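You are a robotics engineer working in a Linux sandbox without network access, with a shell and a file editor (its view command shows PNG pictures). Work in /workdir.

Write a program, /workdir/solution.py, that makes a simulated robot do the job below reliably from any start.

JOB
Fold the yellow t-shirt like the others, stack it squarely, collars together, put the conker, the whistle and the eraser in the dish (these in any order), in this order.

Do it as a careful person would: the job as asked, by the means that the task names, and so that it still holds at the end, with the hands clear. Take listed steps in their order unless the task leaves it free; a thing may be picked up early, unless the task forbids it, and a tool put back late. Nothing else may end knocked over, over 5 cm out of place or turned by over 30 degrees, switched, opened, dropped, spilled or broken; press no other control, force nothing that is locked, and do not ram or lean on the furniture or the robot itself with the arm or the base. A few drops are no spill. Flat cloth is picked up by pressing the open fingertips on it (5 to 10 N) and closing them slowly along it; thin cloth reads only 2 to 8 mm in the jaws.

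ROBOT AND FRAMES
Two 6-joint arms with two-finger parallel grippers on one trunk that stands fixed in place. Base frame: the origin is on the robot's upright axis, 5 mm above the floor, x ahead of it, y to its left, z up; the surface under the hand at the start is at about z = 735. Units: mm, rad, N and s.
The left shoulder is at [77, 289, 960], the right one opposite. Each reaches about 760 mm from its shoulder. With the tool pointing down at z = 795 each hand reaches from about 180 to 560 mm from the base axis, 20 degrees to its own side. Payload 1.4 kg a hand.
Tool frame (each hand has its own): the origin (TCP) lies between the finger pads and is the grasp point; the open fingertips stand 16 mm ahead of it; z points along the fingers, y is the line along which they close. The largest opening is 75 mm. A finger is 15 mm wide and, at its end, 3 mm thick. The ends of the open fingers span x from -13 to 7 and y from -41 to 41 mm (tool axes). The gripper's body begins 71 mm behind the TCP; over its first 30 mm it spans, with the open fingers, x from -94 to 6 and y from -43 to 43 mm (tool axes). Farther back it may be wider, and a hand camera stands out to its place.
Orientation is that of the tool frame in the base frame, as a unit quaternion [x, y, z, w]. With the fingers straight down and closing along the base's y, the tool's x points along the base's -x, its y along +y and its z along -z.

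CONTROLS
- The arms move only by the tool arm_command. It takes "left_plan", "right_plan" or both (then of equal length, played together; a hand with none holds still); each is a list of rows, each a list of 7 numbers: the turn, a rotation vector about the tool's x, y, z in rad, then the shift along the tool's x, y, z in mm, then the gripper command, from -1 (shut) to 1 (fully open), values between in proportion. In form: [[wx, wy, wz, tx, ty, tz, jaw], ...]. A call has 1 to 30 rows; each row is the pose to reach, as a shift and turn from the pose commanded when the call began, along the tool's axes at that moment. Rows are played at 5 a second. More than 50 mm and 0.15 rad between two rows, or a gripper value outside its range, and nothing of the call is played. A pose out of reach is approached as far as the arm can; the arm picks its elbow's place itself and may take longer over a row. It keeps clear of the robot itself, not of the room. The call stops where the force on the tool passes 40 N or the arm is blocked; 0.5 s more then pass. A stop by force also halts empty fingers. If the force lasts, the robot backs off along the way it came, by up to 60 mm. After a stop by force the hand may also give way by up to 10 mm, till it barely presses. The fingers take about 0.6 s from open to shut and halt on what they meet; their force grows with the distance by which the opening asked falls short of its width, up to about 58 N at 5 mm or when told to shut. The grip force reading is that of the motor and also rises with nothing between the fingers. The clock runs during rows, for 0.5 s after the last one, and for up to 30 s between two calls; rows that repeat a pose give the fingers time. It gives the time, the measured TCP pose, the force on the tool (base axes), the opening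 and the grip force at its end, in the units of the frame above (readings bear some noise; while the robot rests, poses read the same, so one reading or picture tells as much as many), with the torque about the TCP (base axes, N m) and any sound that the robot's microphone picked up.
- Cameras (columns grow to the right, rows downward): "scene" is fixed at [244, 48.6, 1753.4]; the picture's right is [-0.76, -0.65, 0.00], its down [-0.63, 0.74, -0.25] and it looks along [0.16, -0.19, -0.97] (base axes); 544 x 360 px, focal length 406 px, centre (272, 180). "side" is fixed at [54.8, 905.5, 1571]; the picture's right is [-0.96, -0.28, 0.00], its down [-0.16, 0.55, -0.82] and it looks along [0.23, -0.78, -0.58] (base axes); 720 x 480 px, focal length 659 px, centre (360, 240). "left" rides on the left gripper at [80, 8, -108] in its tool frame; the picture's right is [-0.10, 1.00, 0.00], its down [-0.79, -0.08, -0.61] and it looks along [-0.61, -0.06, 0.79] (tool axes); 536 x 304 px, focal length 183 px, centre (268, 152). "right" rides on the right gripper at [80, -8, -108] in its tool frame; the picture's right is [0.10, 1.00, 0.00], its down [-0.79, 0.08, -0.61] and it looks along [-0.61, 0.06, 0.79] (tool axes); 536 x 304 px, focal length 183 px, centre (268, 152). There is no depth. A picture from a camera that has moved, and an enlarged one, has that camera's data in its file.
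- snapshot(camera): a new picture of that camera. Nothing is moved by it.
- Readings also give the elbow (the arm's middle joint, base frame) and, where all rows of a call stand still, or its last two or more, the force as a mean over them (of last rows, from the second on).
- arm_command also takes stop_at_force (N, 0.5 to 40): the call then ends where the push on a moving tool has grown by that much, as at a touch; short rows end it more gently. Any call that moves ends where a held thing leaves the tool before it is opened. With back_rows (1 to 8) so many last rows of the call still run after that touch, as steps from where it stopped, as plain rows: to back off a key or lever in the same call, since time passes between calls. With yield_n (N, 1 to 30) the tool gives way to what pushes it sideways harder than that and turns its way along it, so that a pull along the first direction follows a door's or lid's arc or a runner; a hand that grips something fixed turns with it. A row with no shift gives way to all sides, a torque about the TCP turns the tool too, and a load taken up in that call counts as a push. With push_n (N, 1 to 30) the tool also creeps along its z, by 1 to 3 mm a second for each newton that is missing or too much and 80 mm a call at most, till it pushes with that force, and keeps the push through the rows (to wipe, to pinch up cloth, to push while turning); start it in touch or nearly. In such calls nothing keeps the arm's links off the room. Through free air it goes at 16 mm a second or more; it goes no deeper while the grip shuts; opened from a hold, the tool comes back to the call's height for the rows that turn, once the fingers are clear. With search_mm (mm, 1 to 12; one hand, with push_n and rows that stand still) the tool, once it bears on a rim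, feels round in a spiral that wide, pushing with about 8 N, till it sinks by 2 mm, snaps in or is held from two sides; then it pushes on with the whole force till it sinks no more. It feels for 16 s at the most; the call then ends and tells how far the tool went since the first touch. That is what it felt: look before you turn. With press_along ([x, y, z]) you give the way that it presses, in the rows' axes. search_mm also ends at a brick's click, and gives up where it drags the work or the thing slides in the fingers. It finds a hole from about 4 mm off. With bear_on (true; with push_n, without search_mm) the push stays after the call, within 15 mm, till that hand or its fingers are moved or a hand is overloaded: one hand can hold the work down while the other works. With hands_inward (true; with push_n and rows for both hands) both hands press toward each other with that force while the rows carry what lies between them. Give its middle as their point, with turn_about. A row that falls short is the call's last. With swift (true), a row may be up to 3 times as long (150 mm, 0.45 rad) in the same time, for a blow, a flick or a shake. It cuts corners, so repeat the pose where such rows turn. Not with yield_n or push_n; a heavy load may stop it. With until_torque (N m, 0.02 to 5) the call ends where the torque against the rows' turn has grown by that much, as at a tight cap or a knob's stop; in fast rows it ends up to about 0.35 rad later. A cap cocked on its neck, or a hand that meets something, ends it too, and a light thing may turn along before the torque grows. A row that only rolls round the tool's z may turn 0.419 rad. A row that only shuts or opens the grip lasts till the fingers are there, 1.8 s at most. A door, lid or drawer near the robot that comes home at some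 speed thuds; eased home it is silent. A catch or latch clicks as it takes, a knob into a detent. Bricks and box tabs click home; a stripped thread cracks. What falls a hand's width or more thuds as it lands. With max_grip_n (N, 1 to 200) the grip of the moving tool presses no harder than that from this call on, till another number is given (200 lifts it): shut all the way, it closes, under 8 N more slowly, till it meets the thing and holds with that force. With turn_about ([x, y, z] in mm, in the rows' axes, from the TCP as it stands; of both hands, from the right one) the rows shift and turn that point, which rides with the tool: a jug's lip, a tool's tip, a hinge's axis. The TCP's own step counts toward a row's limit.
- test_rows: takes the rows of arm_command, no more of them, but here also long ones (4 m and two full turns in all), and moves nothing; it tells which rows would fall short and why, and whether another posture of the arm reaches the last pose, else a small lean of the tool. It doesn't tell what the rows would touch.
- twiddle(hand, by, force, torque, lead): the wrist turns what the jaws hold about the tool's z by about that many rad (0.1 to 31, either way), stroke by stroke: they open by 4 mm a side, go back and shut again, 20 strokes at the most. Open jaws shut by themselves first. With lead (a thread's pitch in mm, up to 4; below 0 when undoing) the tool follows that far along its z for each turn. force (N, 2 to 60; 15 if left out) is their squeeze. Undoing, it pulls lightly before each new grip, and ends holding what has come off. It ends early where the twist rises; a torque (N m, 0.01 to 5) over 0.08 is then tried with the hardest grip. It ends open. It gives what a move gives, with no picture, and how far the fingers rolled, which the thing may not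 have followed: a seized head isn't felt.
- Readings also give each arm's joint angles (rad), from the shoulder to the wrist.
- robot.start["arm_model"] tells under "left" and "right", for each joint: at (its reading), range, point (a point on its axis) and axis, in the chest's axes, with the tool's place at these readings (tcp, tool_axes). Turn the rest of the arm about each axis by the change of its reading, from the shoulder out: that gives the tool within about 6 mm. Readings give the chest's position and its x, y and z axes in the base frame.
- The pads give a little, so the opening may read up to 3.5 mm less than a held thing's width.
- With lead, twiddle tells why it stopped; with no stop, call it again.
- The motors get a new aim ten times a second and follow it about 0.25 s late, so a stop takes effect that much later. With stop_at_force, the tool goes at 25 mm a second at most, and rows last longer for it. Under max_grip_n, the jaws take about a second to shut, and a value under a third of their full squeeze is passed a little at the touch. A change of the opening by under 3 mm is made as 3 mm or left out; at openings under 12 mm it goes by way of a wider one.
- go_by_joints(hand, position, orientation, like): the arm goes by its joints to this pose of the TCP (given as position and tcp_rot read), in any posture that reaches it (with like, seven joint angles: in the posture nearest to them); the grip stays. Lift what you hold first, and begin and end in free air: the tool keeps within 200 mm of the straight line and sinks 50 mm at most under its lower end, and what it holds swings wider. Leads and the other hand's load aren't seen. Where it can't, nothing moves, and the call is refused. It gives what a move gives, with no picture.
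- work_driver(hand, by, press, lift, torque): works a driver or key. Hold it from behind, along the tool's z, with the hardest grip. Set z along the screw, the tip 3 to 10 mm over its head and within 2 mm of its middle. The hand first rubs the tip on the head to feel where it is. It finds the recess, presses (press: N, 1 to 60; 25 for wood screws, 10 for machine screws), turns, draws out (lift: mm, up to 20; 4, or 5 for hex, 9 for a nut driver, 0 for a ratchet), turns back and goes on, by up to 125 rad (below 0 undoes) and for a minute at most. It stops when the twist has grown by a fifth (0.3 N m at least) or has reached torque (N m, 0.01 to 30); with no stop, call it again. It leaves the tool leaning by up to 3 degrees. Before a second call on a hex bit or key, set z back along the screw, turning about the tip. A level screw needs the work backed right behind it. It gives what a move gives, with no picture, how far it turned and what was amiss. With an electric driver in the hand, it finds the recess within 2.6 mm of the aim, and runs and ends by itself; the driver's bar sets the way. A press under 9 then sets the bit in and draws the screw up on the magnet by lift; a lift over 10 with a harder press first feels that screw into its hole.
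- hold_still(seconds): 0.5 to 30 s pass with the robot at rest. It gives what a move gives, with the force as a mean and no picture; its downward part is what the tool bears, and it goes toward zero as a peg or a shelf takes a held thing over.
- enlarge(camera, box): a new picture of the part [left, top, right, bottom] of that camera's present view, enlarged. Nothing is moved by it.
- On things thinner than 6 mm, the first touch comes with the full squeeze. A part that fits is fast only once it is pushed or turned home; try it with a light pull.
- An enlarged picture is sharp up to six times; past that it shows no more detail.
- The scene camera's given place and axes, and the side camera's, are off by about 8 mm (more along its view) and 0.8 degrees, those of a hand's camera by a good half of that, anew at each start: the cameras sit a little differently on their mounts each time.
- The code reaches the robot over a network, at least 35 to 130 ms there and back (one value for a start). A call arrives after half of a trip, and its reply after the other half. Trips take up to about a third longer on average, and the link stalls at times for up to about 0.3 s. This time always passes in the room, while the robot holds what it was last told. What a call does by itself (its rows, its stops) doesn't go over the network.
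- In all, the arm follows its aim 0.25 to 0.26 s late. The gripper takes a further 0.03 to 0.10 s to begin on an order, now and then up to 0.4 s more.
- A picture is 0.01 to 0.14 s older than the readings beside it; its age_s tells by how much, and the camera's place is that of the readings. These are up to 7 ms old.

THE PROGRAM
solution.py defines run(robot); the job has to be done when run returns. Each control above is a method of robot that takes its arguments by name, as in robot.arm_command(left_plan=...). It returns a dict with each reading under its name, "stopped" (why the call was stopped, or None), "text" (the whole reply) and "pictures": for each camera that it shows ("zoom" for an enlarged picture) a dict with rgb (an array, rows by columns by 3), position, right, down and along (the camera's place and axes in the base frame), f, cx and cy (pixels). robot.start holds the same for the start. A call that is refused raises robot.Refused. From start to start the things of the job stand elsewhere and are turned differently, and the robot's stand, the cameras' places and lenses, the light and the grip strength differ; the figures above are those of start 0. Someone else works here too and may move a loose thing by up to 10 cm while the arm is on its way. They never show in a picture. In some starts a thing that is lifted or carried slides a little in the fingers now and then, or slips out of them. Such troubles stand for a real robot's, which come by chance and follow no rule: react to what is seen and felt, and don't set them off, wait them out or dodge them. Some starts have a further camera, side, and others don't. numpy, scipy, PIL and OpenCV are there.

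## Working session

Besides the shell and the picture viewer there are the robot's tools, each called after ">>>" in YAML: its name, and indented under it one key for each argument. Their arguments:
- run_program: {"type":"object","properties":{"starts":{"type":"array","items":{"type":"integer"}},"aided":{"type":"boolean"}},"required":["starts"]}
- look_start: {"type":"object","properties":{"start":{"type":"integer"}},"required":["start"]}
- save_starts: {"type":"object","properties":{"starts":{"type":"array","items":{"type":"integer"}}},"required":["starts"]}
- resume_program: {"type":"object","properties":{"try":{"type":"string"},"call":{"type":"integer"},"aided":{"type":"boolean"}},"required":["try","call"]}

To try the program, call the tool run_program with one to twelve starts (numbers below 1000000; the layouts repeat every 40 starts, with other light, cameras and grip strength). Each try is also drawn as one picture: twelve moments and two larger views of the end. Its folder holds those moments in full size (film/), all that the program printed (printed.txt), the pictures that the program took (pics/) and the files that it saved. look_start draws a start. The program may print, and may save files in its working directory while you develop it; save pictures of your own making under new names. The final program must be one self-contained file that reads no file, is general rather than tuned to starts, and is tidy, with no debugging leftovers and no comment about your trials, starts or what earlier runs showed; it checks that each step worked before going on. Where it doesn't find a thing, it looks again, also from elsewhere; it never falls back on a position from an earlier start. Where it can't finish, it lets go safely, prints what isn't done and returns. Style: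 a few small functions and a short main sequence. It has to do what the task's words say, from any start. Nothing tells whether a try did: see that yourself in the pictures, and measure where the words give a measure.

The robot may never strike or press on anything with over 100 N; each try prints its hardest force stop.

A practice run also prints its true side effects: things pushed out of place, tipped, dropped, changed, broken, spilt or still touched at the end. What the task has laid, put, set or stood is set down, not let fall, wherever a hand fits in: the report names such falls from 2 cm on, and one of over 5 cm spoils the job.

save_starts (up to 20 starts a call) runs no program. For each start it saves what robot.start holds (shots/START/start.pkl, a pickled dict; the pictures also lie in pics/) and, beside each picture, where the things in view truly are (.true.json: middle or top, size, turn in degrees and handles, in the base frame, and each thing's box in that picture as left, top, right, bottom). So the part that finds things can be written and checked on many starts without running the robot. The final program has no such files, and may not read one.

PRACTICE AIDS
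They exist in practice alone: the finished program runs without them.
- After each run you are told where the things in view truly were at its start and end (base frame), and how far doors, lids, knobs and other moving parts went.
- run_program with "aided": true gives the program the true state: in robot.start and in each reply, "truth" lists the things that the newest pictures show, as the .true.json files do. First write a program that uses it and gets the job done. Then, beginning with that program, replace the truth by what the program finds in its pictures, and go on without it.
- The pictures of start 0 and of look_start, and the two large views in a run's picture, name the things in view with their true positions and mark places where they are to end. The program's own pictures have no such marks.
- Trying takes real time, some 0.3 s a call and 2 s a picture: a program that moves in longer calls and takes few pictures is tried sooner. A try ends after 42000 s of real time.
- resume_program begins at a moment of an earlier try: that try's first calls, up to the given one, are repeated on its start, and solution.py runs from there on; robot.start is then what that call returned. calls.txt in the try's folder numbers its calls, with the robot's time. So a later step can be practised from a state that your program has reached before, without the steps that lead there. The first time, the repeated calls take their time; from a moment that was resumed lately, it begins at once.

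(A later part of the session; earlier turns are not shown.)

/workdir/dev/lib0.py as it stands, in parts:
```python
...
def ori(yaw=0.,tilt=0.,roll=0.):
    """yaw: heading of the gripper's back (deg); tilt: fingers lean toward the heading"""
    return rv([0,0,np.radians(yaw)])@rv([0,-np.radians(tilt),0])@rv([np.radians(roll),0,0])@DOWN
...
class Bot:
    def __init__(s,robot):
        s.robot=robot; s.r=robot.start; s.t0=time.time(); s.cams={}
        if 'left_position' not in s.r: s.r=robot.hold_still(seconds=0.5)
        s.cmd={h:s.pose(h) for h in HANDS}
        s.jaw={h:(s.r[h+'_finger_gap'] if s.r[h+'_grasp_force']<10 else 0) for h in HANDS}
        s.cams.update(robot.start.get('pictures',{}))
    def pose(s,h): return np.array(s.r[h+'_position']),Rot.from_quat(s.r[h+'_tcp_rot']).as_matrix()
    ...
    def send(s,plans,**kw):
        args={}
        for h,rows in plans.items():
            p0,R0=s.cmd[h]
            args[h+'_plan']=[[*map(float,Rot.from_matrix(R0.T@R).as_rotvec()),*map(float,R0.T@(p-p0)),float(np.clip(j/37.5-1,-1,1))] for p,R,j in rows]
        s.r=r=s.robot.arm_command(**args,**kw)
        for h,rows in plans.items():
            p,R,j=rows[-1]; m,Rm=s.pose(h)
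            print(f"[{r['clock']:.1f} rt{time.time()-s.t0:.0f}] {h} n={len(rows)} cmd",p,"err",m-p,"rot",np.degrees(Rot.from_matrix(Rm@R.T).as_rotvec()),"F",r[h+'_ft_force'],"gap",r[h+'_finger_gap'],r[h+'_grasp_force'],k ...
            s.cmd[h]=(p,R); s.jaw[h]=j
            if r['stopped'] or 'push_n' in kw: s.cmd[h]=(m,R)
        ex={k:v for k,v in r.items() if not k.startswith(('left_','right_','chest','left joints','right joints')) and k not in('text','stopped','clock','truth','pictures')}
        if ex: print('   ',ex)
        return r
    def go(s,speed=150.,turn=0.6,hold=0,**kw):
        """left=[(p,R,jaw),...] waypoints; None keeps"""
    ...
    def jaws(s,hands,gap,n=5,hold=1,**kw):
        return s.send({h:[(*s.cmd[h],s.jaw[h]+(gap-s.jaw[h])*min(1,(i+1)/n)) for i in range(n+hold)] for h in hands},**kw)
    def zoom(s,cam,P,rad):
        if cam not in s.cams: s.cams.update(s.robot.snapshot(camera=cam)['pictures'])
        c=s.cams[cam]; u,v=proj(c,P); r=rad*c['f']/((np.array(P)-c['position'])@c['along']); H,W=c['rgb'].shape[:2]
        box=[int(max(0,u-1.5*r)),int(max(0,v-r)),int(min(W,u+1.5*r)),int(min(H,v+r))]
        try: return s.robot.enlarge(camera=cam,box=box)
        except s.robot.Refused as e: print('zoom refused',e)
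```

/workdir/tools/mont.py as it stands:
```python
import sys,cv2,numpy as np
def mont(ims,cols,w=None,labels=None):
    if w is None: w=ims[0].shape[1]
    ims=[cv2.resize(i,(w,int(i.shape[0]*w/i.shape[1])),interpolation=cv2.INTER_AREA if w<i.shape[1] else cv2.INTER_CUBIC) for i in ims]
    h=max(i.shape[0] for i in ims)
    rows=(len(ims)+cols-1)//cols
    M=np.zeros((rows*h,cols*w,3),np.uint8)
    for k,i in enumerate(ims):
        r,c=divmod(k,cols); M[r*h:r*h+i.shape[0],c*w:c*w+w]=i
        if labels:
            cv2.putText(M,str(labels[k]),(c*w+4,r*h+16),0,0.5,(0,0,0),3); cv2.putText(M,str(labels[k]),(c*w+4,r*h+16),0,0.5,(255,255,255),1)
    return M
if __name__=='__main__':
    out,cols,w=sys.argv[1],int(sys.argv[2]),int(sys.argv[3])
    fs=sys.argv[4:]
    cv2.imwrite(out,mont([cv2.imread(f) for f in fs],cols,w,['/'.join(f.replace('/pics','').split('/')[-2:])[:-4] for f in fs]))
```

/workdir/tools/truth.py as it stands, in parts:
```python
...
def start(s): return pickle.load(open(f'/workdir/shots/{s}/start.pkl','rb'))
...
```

View /workdir/view/a.png

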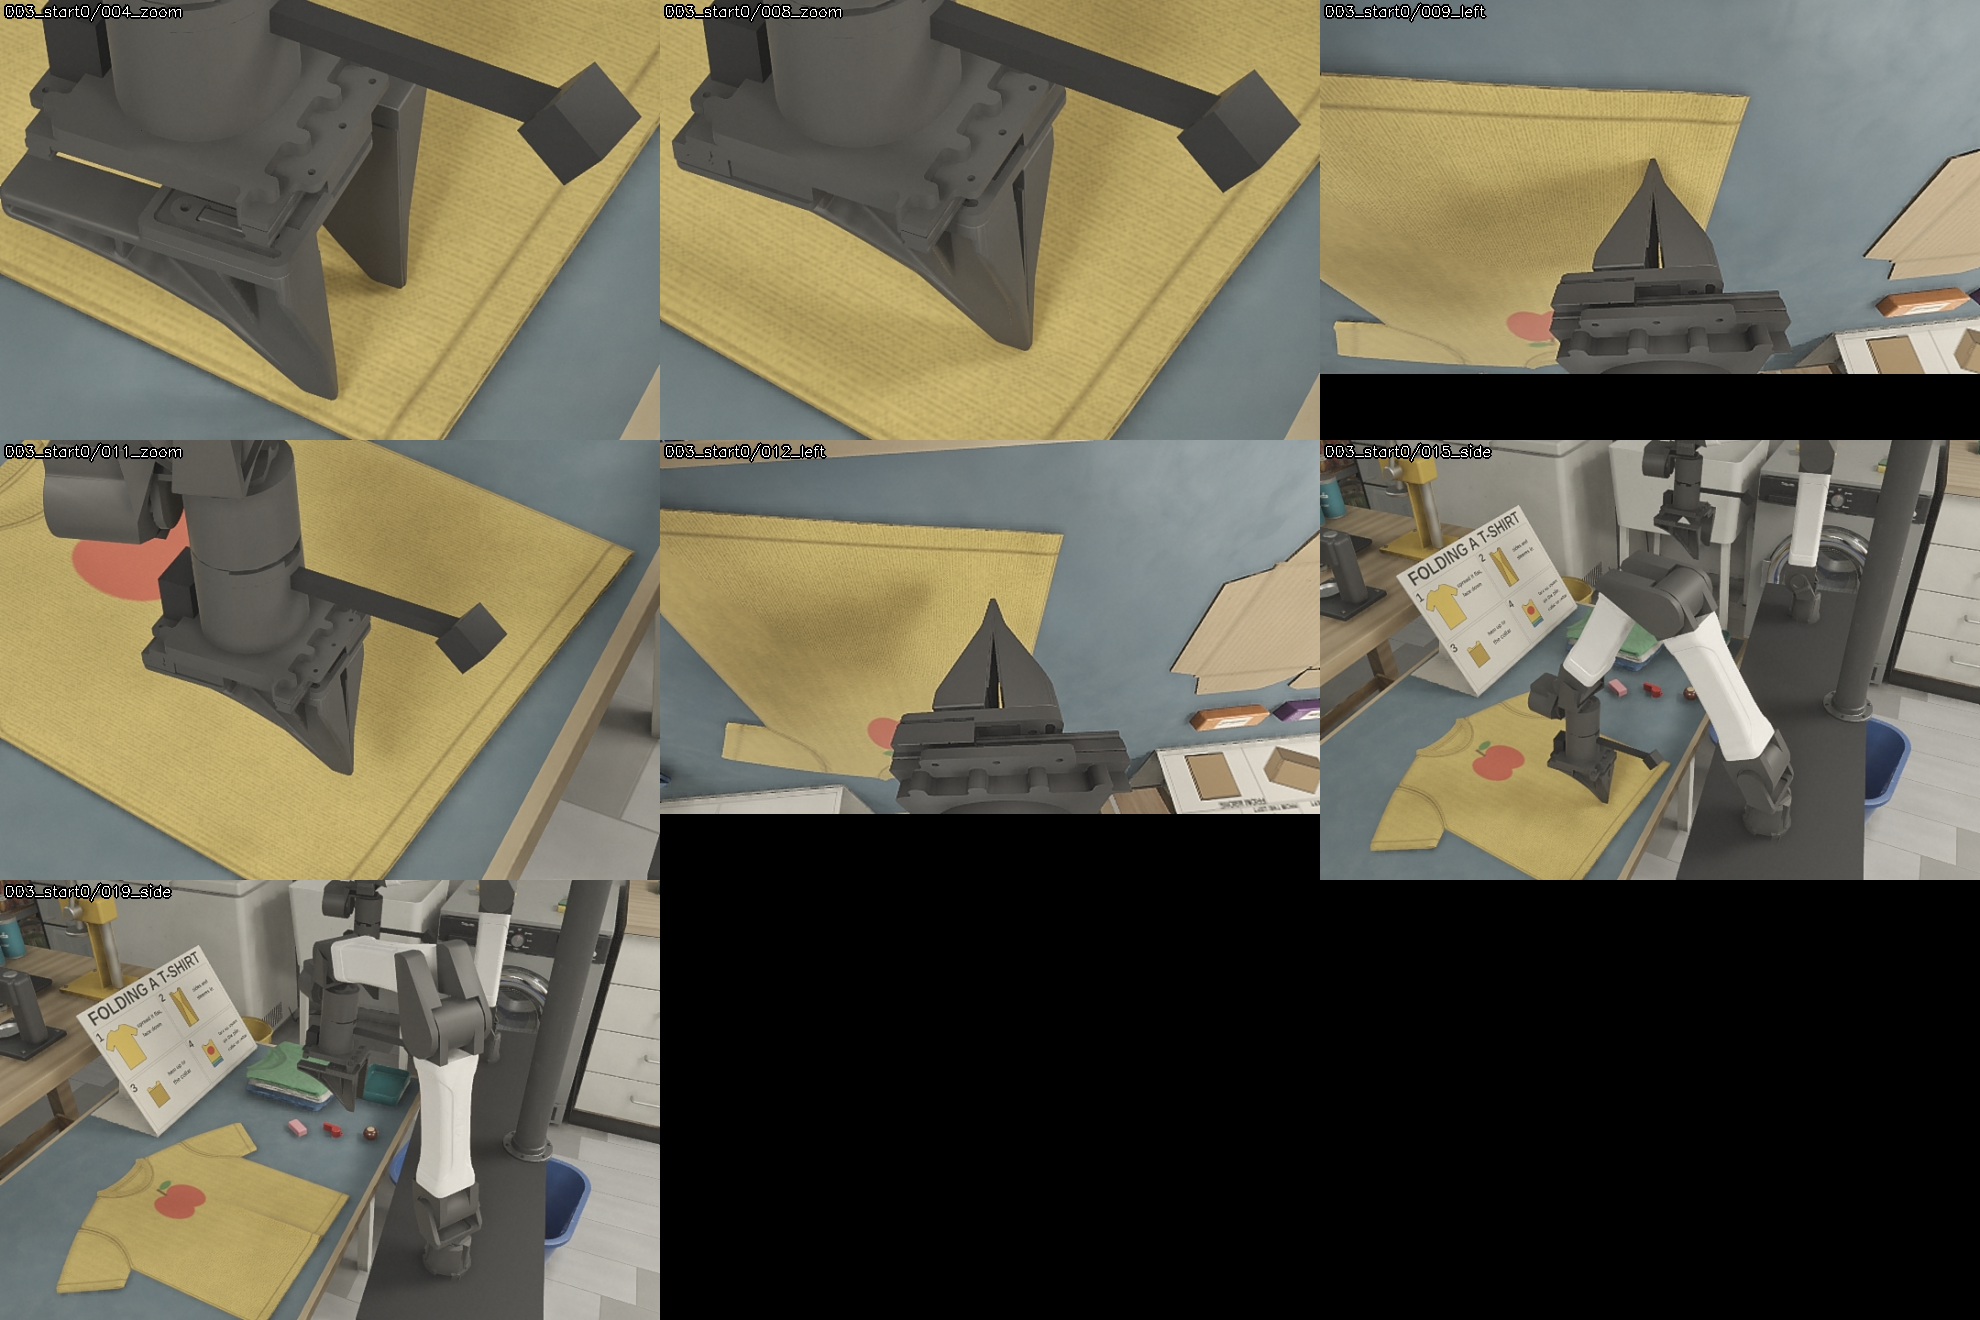

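```bash
cd /workdir; python3 - <<'E'
s=open('dev/lib0.py').read()
s=s.replace("""        for h,rows in plans.items():
            p,R,j=rows[-1]; m,Rm=s.pose(h)""","""        s.log.append((plans,kw,{k:v for k,v in r.items() if k!='pictures'})); pickle.dump(s.log,open('log.pkl','wb'))
        for h,rows in plans.items():
            p,R,j=rows[-1]; m,Rm=s.pose(h)""").replace("s.cams={}","s.cams={}; s.log=[]")
s+='''
def shirt_frame(T):
    t=T['yellow t-shirt']; c=np.array(t['own_corners']); o=(c[0]+c[1])/2; u=np.array(t['neck'])-o; u[2]=0; u/=np.linalg.norm(u)
    v=np.array([-u[1],u[0],0]); o[2]=T['conker']['foot_top_z'][0]
    return (lambda a,b,z=0:o+a*u+b*v+[0,0,z]),np.degrees(np.arctan2(u[1],u[0]))
'''
open('dev/lib0.py','w').write(s)
E
cat > dev/e2.py <<'E'
def run(robot):
    b=Bot(robot); T={t['name']:t for t in robot.start['truth']}
    P,yaw=shirt_frame(T)
    k=int(T['conker']['centre'][0])
    a,c={267:(45,110),294:(45,140),417:(12,94)}[k]
    b.go(left=(P(a,c,45),ori(yaw),75),right=([300,-300,1000],None,None))
    b.go(left=(P(a,c,0),None,None),speed=60)
    b.zoom('side',b.pose('left')[0],70)
    b.jaws(['left'],0,n=10,hold=0)
    b.zoom('side',b.pose('left')[0],70)
    robot.snapshot(camera='left')
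    b.go(left=(P(a,c-20,100),None,None))
    b.zoom('side',b.pose('left')[0],120)
    robot.snapshot(camera='left')
    if b.r['left_finger_gap']<0.5: return
    b.go(left=[(P(a,c-90,80),None,None),(P(a,c-130,30),None,None)])
    robot.snapshot(camera='side')
    b.jaws(['left'],45,n=2,hold=0)
    b.go(left=[(P(a,c-130,130),None,None),([250,100,1000],None,None)],speed=240)
    robot.snapshot(camera='side')
    print(time.time()-b.t0)
E
cat dev/lib0.py dev/e2.py > solution.py
```

```text
(no output)
```

>>> run_program:
  starts: [0,9,4]
  aided: true

```text
start 0: the program ran to its end; ended at 21 s after 14 calls; force stops 0; side effects: none; picture: runs/004_start0/film.png
truly, at the start (base frame, mm): yellow t-shirt middle [524.0, 205.0, 737.0], its own corners (two of the hem, then the upper outer ends) [[325.0, 410.0, 737.0], [266.0, 82.0, 737.0], [592.0, -64.0, 738.0], [681.0, 433.0, 738.0]], the middle of its top edge [723.0, 169.0, 737.0], 100% lying open; conker middle [267.0, -93.0, 747.0], turned 78.0 degrees; finds dish top [281.0, -281.0, 739.0], turned -96.0 degrees; whistle middle [352.0, -82.0, 744.0], turned 168.0 degrees; eraser middle [427.0, -71.0, 743.0], turned -39.0 degrees; dish middle [281.0, -281.0, 749.0], turned -96.0 degrees; folded green t-shirt middle [486.0, -241.0, 787.0], turned -100.0 degrees; folded white t-shirt middle [488.0, -251.0, 766.0], turned -99.0 degrees; folded blue t-shirt middle [494.0, -248.0, 745.0], turned -102.0 degrees
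truly, at the end (base frame, mm): yellow t-shirt middle [501.0, 200.0, 741.0], its own corners (two of the hem, then the upper outer ends) [[287.0, 253.0, 748.0], [252.0, 122.0, 737.0], [571.0, -47.0, 737.0], [598.0, 422.0, 737.0]], the middle of its top edge [707.0, 184.0, 737.0], 82% lying open; conker middle [267.0, -93.0, 747.0], turned 78.0 degrees; finds dish top [281.0, -281.0, 739.0], turned -96.0 degrees; whistle middle [352.0, -82.0, 744.0], turned 168.0 degrees; eraser middle [427.0, -71.0, 743.0], turned -39.0 degrees; dish middle [281.0, -281.0, 749.0], turned -96.0 degrees; folded green t-shirt middle [486.0, -241.0, 787.0], turned -100.0 degrees; folded white t-shirt middle [488.0, -251.0, 766.0], turned -99.0 degrees; folded blue t-shirt middle [494.0, -248.0, 745.0], turned -102.0 degrees
[2.6 rt2] left n=10 cmd [359.3 346.3 780. ] err [0.5 1.7 3.5] rot [ 0.9 -0.3  0.3] F [-2.1, -0.1, 2.2] gap 75.0 0.0  
[2.6 rt2] right n=10 cmd [ 300. -300. 1000.] err [-0.7  3.9  0. ] rot [ 0.2  0.7 -0.1] F [2.1, 1.4, 1.1] gap 75.0 0.1  
[4.0 rt33] left n=4 cmd [359.3 346.3 735. ] err [ 2.7  2.1 18.7] rot [ 0.9 -0.5  0.2] F [-0.5, -0.3, 13.2] gap 74.8 0.0  
[13.2 rt261] left n=10 cmd [359.3 346.3 735. ] err [ 2.3 -2.3 16.7] rot [-0.7 -0.3 -0. ] F [0.5, -0.5, 11.1] gap 4.4 8.4  
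[14.8 rt299] left n=4 cmd [355.7 326.6 835. ] err [-2.7  0.4 -7.6] rot [-0.8  0.4 -0.1] F [4.0, 1.2, -3.1] gap 4.0 6.3  
[16.8 rt344] left n=6 cmd [336.2 218.3 765. ] err [ 2.5 -1.2  4.1] rot [-1.1 -0.6 -0. ] F [-0.2, 1.8, 2.0] gap 4.0 6.1  
[18.4 rt382] left n=2 cmd [336.2 218.3 765. ] err [ 1.  -0.6  2.1] rot [-0.5 -0.3 -0.1] F [-1.4, 0.7, 1.5] gap 45.1 0.0  
[20.6 rt406] left n=8 cmd [ 250.  100. 1000.] err [ 0.4  0.9 -3.9] rot [-0.4  0.7 -0. ] F [-0.7, 2.2, -2.6] gap 45.1 0.1  
407.04389810562134

start 9: the program ran to its end; ended at 21 s after 14 calls; force stops 0; side effects: none; picture: runs/004_start9/film.png
truly, at the start (base frame, mm): yellow t-shirt middle [470.0, 291.0, 736.0], its own corners (two of the hem, then the upper outer ends) [[252.0, 475.0, 735.0], [226.0, 143.0, 736.0], [564.0, 31.0, 736.0], [604.0, 534.0, 736.0]], the middle of its top edge [672.0, 275.0, 735.0], 100% lying open; conker middle [294.0, -64.0, 745.0], turned 30.0 degrees; finds dish top [290.0, -250.0, 737.0], turned 77.0 degrees; whistle middle [286.0, -1.0, 742.0], turned 174.0 degrees; eraser middle [355.0, 2.0, 741.0], turned -32.0 degrees; folded green t-shirt middle [509.0, -185.0, 785.0], turned -91.0 degrees; dish middle [290.0, -250.0, 747.0], turned 77.0 degrees; folded white t-shirt middle [514.0, -192.0, 764.0], turned -90.0 degrees; folded blue t-shirt middle [518.0, -188.0, 743.0], turned -92.0 degrees
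truly, at the end (base frame, mm): yellow t-shirt middle [447.0, 292.0, 738.0], its own corners (two of the hem, then the upper outer ends) [[258.0, 339.0, 744.0], [206.0, 186.0, 734.0], [538.0, 47.0, 736.0], [526.0, 523.0, 735.0]], the middle of its top edge [652.0, 289.0, 735.0], 84% lying open; conker middle [294.0, -64.0, 745.0], turned 30.0 degrees; finds dish top [290.0, -250.0, 737.0], turned 77.0 degrees; whistle middle [286.0, -1.0, 742.0], turned 174.0 degrees; eraser middle [355.0, 2.0, 741.0], turned -32.0 degrees; dish middle [290.0, -250.0, 747.0], turned 77.0 degrees; folded green t-shirt middle [509.0, -185.0, 785.0], turned -91.0 degrees; folded white t-shirt middle [514.0, -192.0, 764.0], turned -90.0 degrees; folded blue t-shirt middle [518.0, -188.0, 743.0], turned -92.0 degrees
[3.2 rt2] left n=13 cmd [294.8 445.  778. ] err [-3.6 -1.   1.4] rot [0.3 0.8 0.4] F [-0.9, -2.2, 1.0] gap 75.0 0.0  
[3.2 rt2] right n=13 cmd [ 300. -300. 1000.] err [ 4.5 -0.4 -2.2] rot [-0.5 -0.3 -0.1] F [6.8, 1.4, 3.2] gap 75.0 0.0  
[4.6 rt33] left n=4 cmd [294.8 445.  733. ] err [ 1.6  2.1 19.2] rot [ 0.6 -0.   0. ] F [-1.2, 0.0, 17.6] gap 74.8 0.1  
[13.8 rt275] left n=10 cmd [294.8 445.  733. ] err [-0.4 -3.6 18.2] rot [-0.9  0.5  0.2] F [-1.5, -2.0, 14.2] gap 6.2 6.8  
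[15.2 rt311] left n=4 cmd [293.3 425.1 833. ] err [-2.4 -1.6 -5. ] rot [-0.9  0.4  0. ] F [-0.1, 0.8, -3.6] gap 4.2 59.4  
[17.1 rt358] left n=6 cmd [284.6 315.4 763. ] err [ 2.3 -3.   4.6] rot [-0.9 -0.2 -0.1] F [0.5, 0.0, 4.0] gap 4.2 58.8  
[18.3 rt389] left n=2 cmd [284.6 315.4 763. ] err [ 0.1 -2.6  2.9] rot [-0.6  0.1 -0.2] F [1.7, 0.3, 0.2] gap 45.2 0.2  
[20.7 rt401] left n=9 cmd [ 250.  100. 1000.] err [-3.9  0.5 -0.7] rot [-1.1  0.  -0.2] F [-3.2, 4.2, -2.6] gap 45.2 0.0  
402.3598883152008

start 4: the program ran to its end; ended at 21 s after 14 calls; force stops 0; side effects: none; picture: runs/004_start4/film.png
truly, at the start (base frame, mm): yellow t-shirt middle [546.0, 333.0, 743.0], its own corners (two of the hem, then the upper outer ends) [[325.0, 514.0, 742.0], [304.0, 182.0, 743.0], [645.0, 74.0, 744.0], [677.0, 578.0, 744.0]], the middle of its top edge [748.0, 320.0, 742.0], 100% lying open; conker middle [417.0, 73.0, 753.0], turned -129.0 degrees; finds dish top [341.0, -154.0, 745.0], turned -88.0 degrees; whistle middle [371.0, -31.0, 750.0], turned -123.0 degrees; eraser middle [297.0, -43.0, 749.0], turned -108.0 degrees; dish middle [341.0, -154.0, 755.0], turned -88.0 degrees; folded green t-shirt middle [574.0, -101.0, 793.0], turned -92.0 degrees; folded white t-shirt middle [577.0, -109.0, 771.0], turned -91.0 degrees; folded blue t-shirt middle [583.0, -105.0, 751.0], turned -94.0 degrees
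truly, at the end (base frame, mm): yellow t-shirt middle [517.0, 325.0, 746.0], its own corners (two of the hem, then the upper outer ends) [[301.0, 333.0, 752.0], [279.0, 229.0, 742.0], [615.0, 91.0, 743.0], [585.0, 557.0, 743.0]], the middle of its top edge [724.0, 335.0, 742.0], 80% lying open; conker middle [417.0, 73.0, 753.0], turned -129.0 degrees; finds dish top [341.0, -154.0, 745.0], turned -88.0 degrees; whistle middle [371.0, -31.0, 750.0], turned -123.0 degrees; eraser middle [297.0, -43.0, 749.0], turned -108.0 degrees; dish middle [341.0, -154.0, 755.0], turned -88.0 degrees; folded green t-shirt middle [574.0, -101.0, 793.0], turned -92.0 degrees; folded white t-shirt middle [577.0, -109.0, 771.0], turned -91.0 degrees; folded blue t-shirt middle [583.0, -105.0, 751.0], turned -94.0 degrees
[2.7 rt2] left n=10 cmd [332.5 441.  786. ] err [-2.3 -2.5  2.2] rot [ 0.2  0.3 -0.2] F [-4.3, -3.2, 0.2] gap 75.0 0.0  
[2.7 rt2] right n=10 cmd [ 300. -300. 1000.] err [ 0.1 -0.5 -5. ] rot [-0.7  0.3 -0.3] F [-0.3, 0.5, -1.7] gap 75.0 0.0  
[4.1 rt35] left n=4 cmd [332.5 441.  741. ] err [ 2.7  1.5 17.4] rot [ 0.4 -0.4 -0.1] F [-1.7, -1.5, 12.4] gap 75.0 0.0  
[13.7 rt291] left n=10 cmd [332.5 441.  741. ] err [ 3.1  3.1 17.4] rot [ 0.9 -0.1 -0.1] F [-0.2, 0.0, 11.6] gap 6.6 7.0  
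[15.3 rt328] left n=4 cmd [331.2 421.1 841. ] err [-4.5  3.  -8.6] rot [ 0.4  0.8 -0.1] F [2.3, 1.3, -3.2] gap 6.4 6.1  
[17.2 rt374] left n=6 cmd [324.2 311.3 771. ] err [3.4 2.9 4.1] rot [ 0.3 -0.7 -0.1] F [-0.4, 1.3, 2.0] gap 6.4 6.0  
[18.5 rt412] left n=2 cmd [324.2 311.3 771. ] err [2.3 2.8 2.5] rot [ 0.2 -0.5 -0.2] F [-1.3, 0.2, 1.7] gap 45.5 0.1  
[20.9 rt434] left n=9 cmd [ 250.  100. 1000.] err [-1.7  1.5  1.5] rot [-0.3  0.  -0.3] F [-4.5, 5.3, -4.2] gap 45.5 0.0  
435.03293466567993
```

```bash
cd /workdir; ls runs
```

```text
002_start2
003_start0
004_start0
004_start4
004_start9
```

```bash
cd /workdir; ls runs/004_start0/pics/; python3 tools/mont.py view/a.png 4 500 $(for s in 0 9 4; do ls runs/004_start$s/pics/*.png | grep -v 000_ | grep -v left | tail -4; done)
```

```text
000_left.json
000_left.png
000_right.json
000_right.png
000_scene.json
000_scene.png
000_side.json
000_side.png
003_zoom.json
003_zoom.png
006_zoom.json
006_zoom.png
007_left.json
007_left.png
009_zoom.json
009_zoom.png
010_left.json
010_left.png
012_side.json
012_side.png
016_side.json
016_side.png
```

View /workdir/view/a.png

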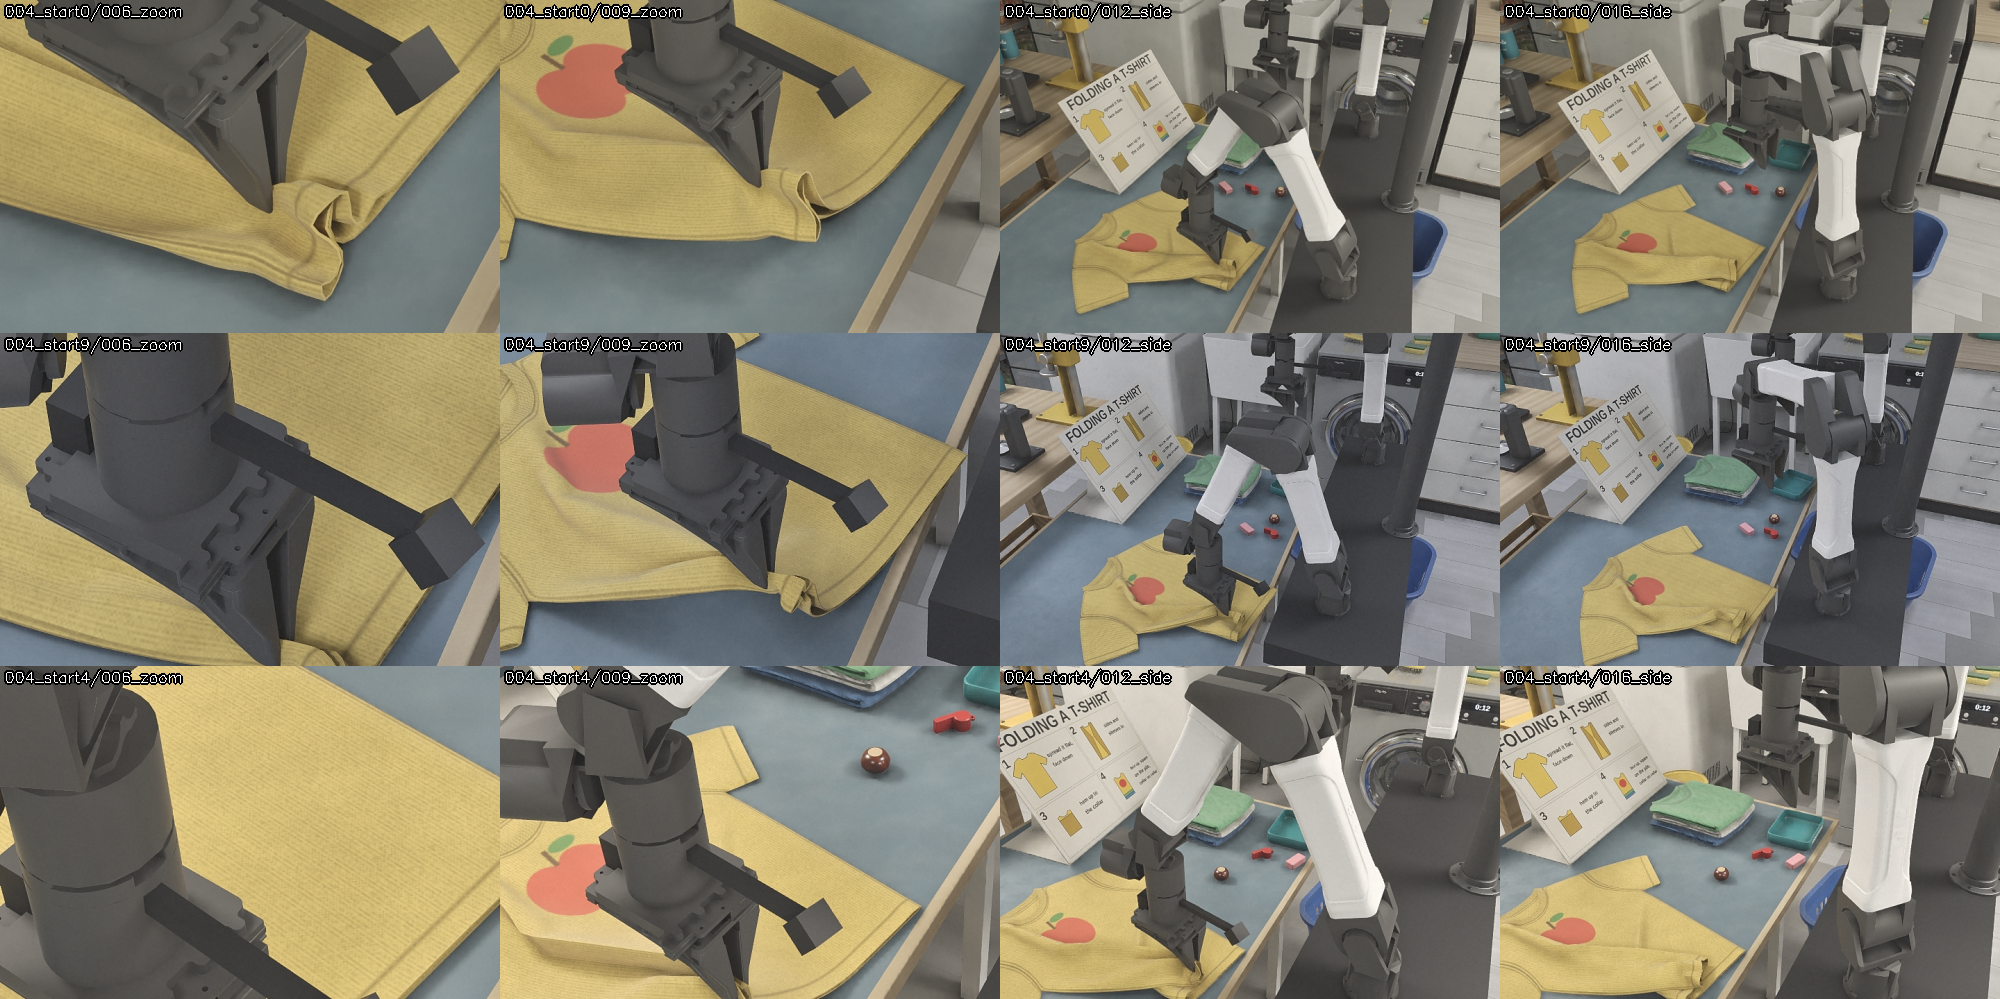

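```bash
cd /workdir; python3 tools/mont.py view/a.png 2 900 runs/004_start0/pics/0{07,10}_left.png runs/004_start9/pics/0{07,10}_left.png  runs/004_start4/pics/0{10_left,16_side}.png
```

```text
(no output)
```

View /workdir/view/a.png

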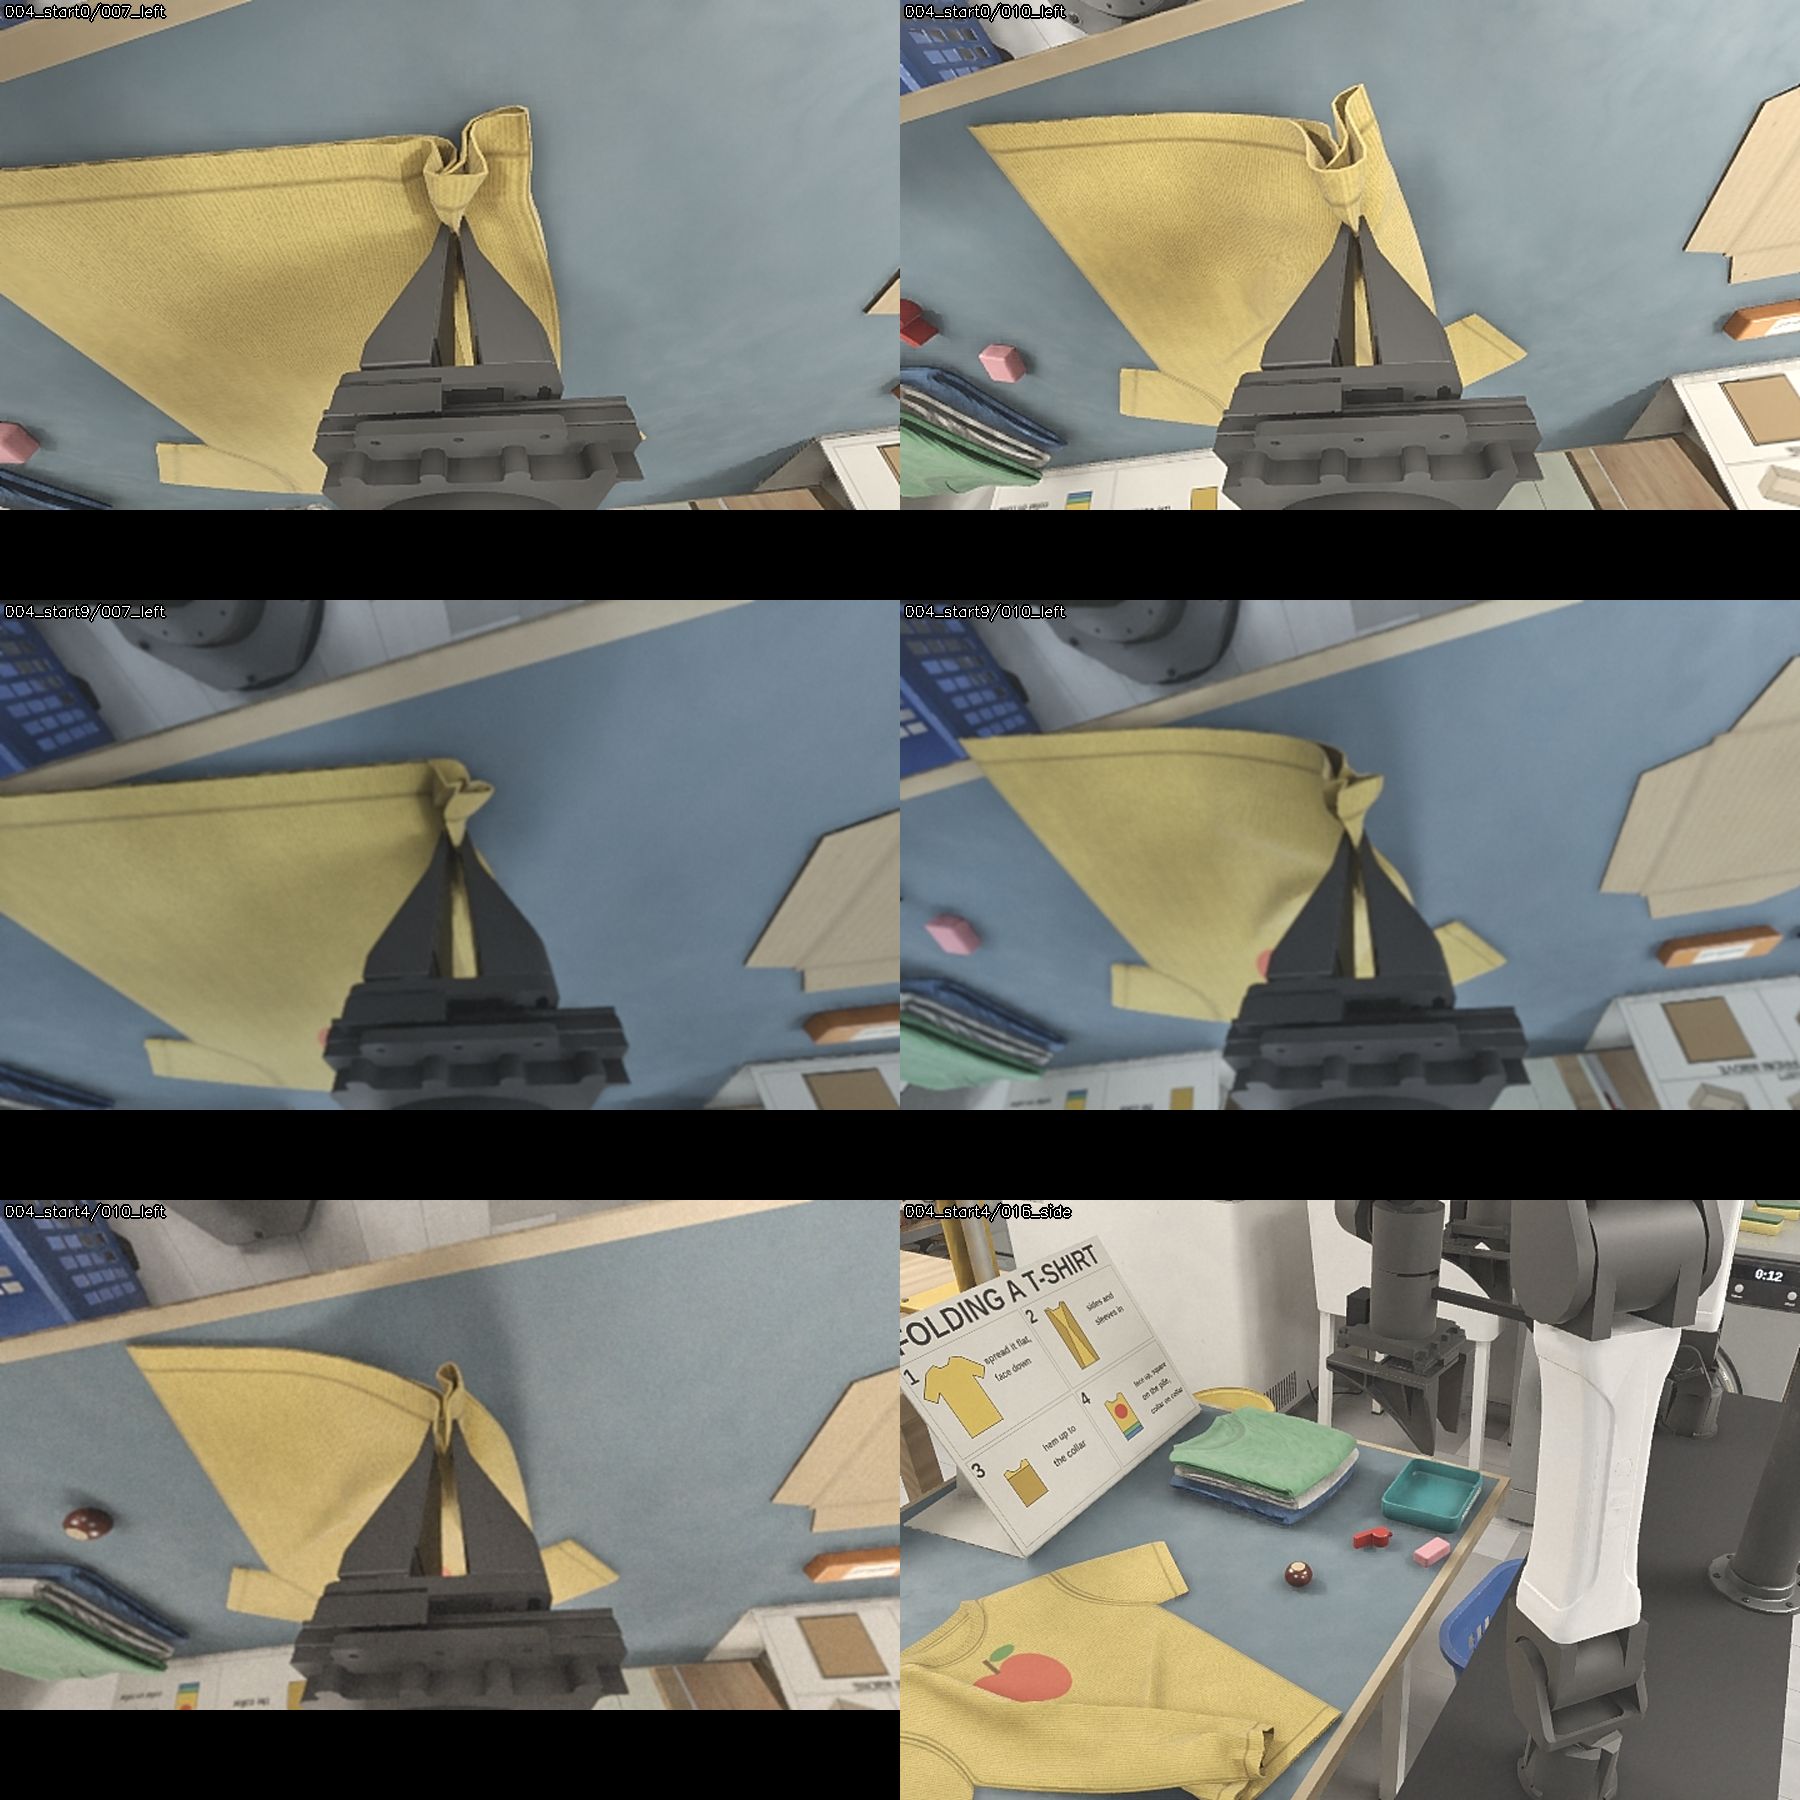

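View /workdir/runs/004_start0/film.png

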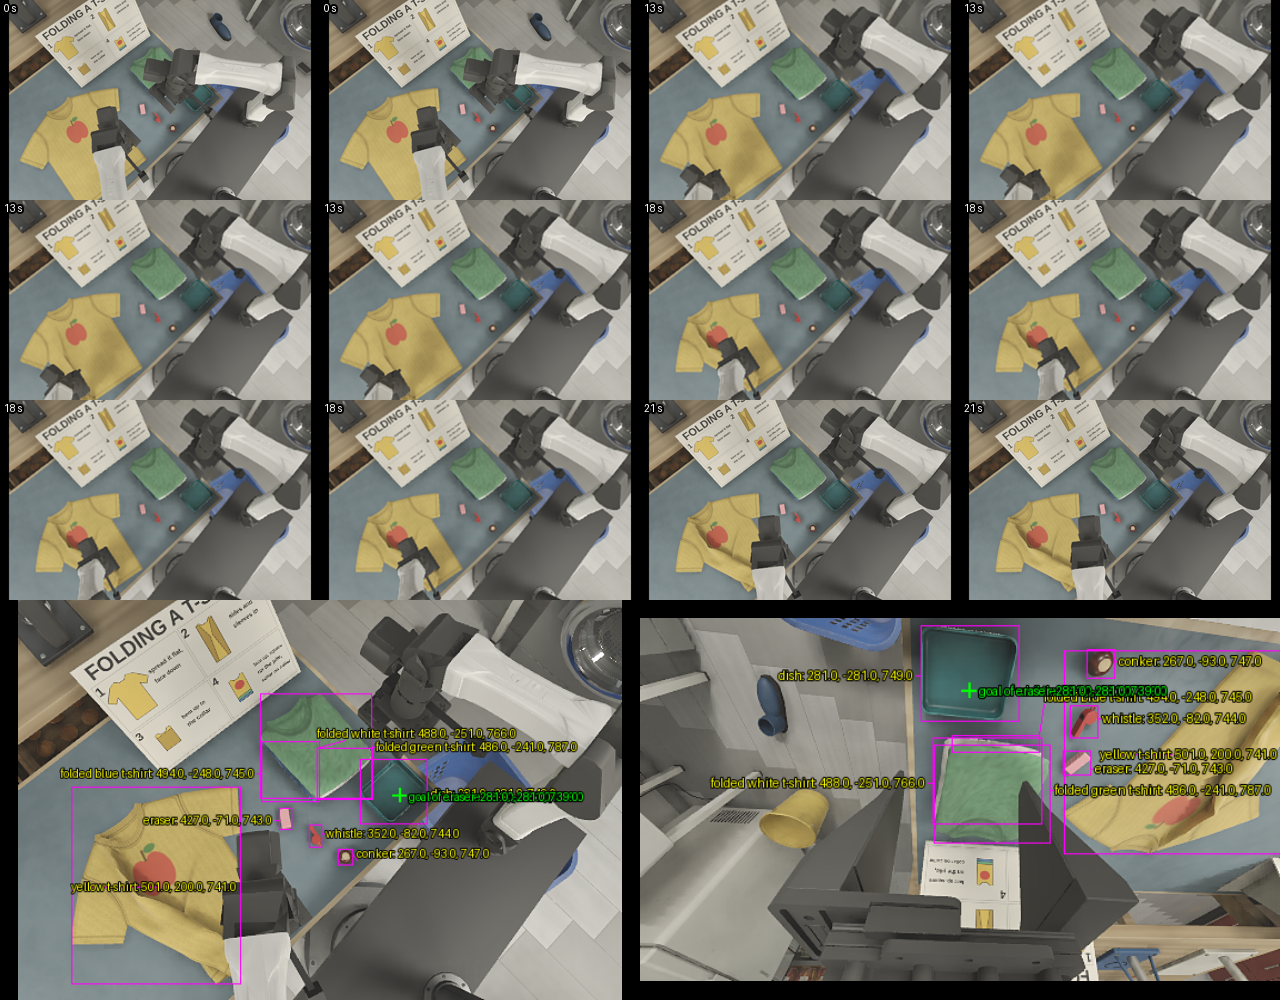

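>>> save_starts:
  starts: [49,89,129,169,209,249,289,329,369,409,449,489,42,82,59,99,46,41,54,52]

```text
shots/49: start.pkl, pics/000_scene.true.json, pics/000_right.true.json, pics/000_left.true.json, pics/000_side.true.json
shots/89: start.pkl, pics/000_scene.true.json, pics/000_right.true.json, pics/000_left.true.json, pics/000_side.true.json
shots/129: start.pkl, pics/000_scene.true.json, pics/000_right.true.json, pics/000_left.true.json, pics/000_side.true.json
shots/169: start.pkl, pics/000_scene.true.json, pics/000_right.true.json, pics/000_left.true.json, pics/000_side.true.json
shots/209: start.pkl, pics/000_scene.true.json, pics/000_right.true.json, pics/000_left.true.json, pics/000_side.true.json
shots/249: start.pkl, pics/000_scene.true.json, pics/000_right.true.json, pics/000_left.true.json, pics/000_side.true.json
shots/289: start.pkl, pics/000_scene.true.json, pics/000_right.true.json, pics/000_left.true.json, pics/000_side.true.json
shots/329: start.pkl, pics/000_scene.true.json, pics/000_right.true.json, pics/000_left.true.json, pics/000_side.true.json
shots/369: start.pkl, pics/000_scene.true.json, pics/000_right.true.json, pics/000_left.true.json, pics/000_side.true.json
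shots/409: start.pkl, pics/000_scene.true.json, pics/000_right.true.json, pics/000_left.true.json, pics/000_side.true.json
shots/449: start.pkl, pics/000_scene.true.json, pics/000_right.true.json, pics/000_left.true.json, pics/000_side.true.json
shots/489: start.pkl, pics/000_scene.true.json, pics/000_right.true.json, pics/000_left.true.json, pics/000_side.true.json
shots/42: start.pkl, pics/000_scene.true.json, pics/000_right.true.json, pics/000_left.true.json, pics/000_side.true.json
shots/82: start.pkl, pics/000_scene.true.json, pics/000_right.true.json, pics/000_left.true.json, pics/000_side.true.json
shots/59: start.pkl, pics/000_scene.true.json, pics/000_right.true.json, pics/000_left.true.json, pics/000_side.true.json
shots/99: start.pkl, pics/000_scene.true.json, pics/000_right.true.json, pics/000_left.true.json, pics/000_side.true.json
shots/46: start.pkl, pics/000_scene.true.json, pics/000_right.true.json, pics/000_left.true.json, pics/000_side.true.json
shots/41: start.pkl, pics/000_scene.true.json, pics/000_right.true.json, pics/000_left.true.json, pics/000_side.true.json
shots/54: start.pkl, pics/000_scene.true.json, pics/000_right.true.json, pics/000_left.true.json, pics/000_side.true.json
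shots/52: start.pkl, pics/000_scene.true.json, pics/000_right.true.json, pics/000_left.true.json, pics/000_side.true.json
```

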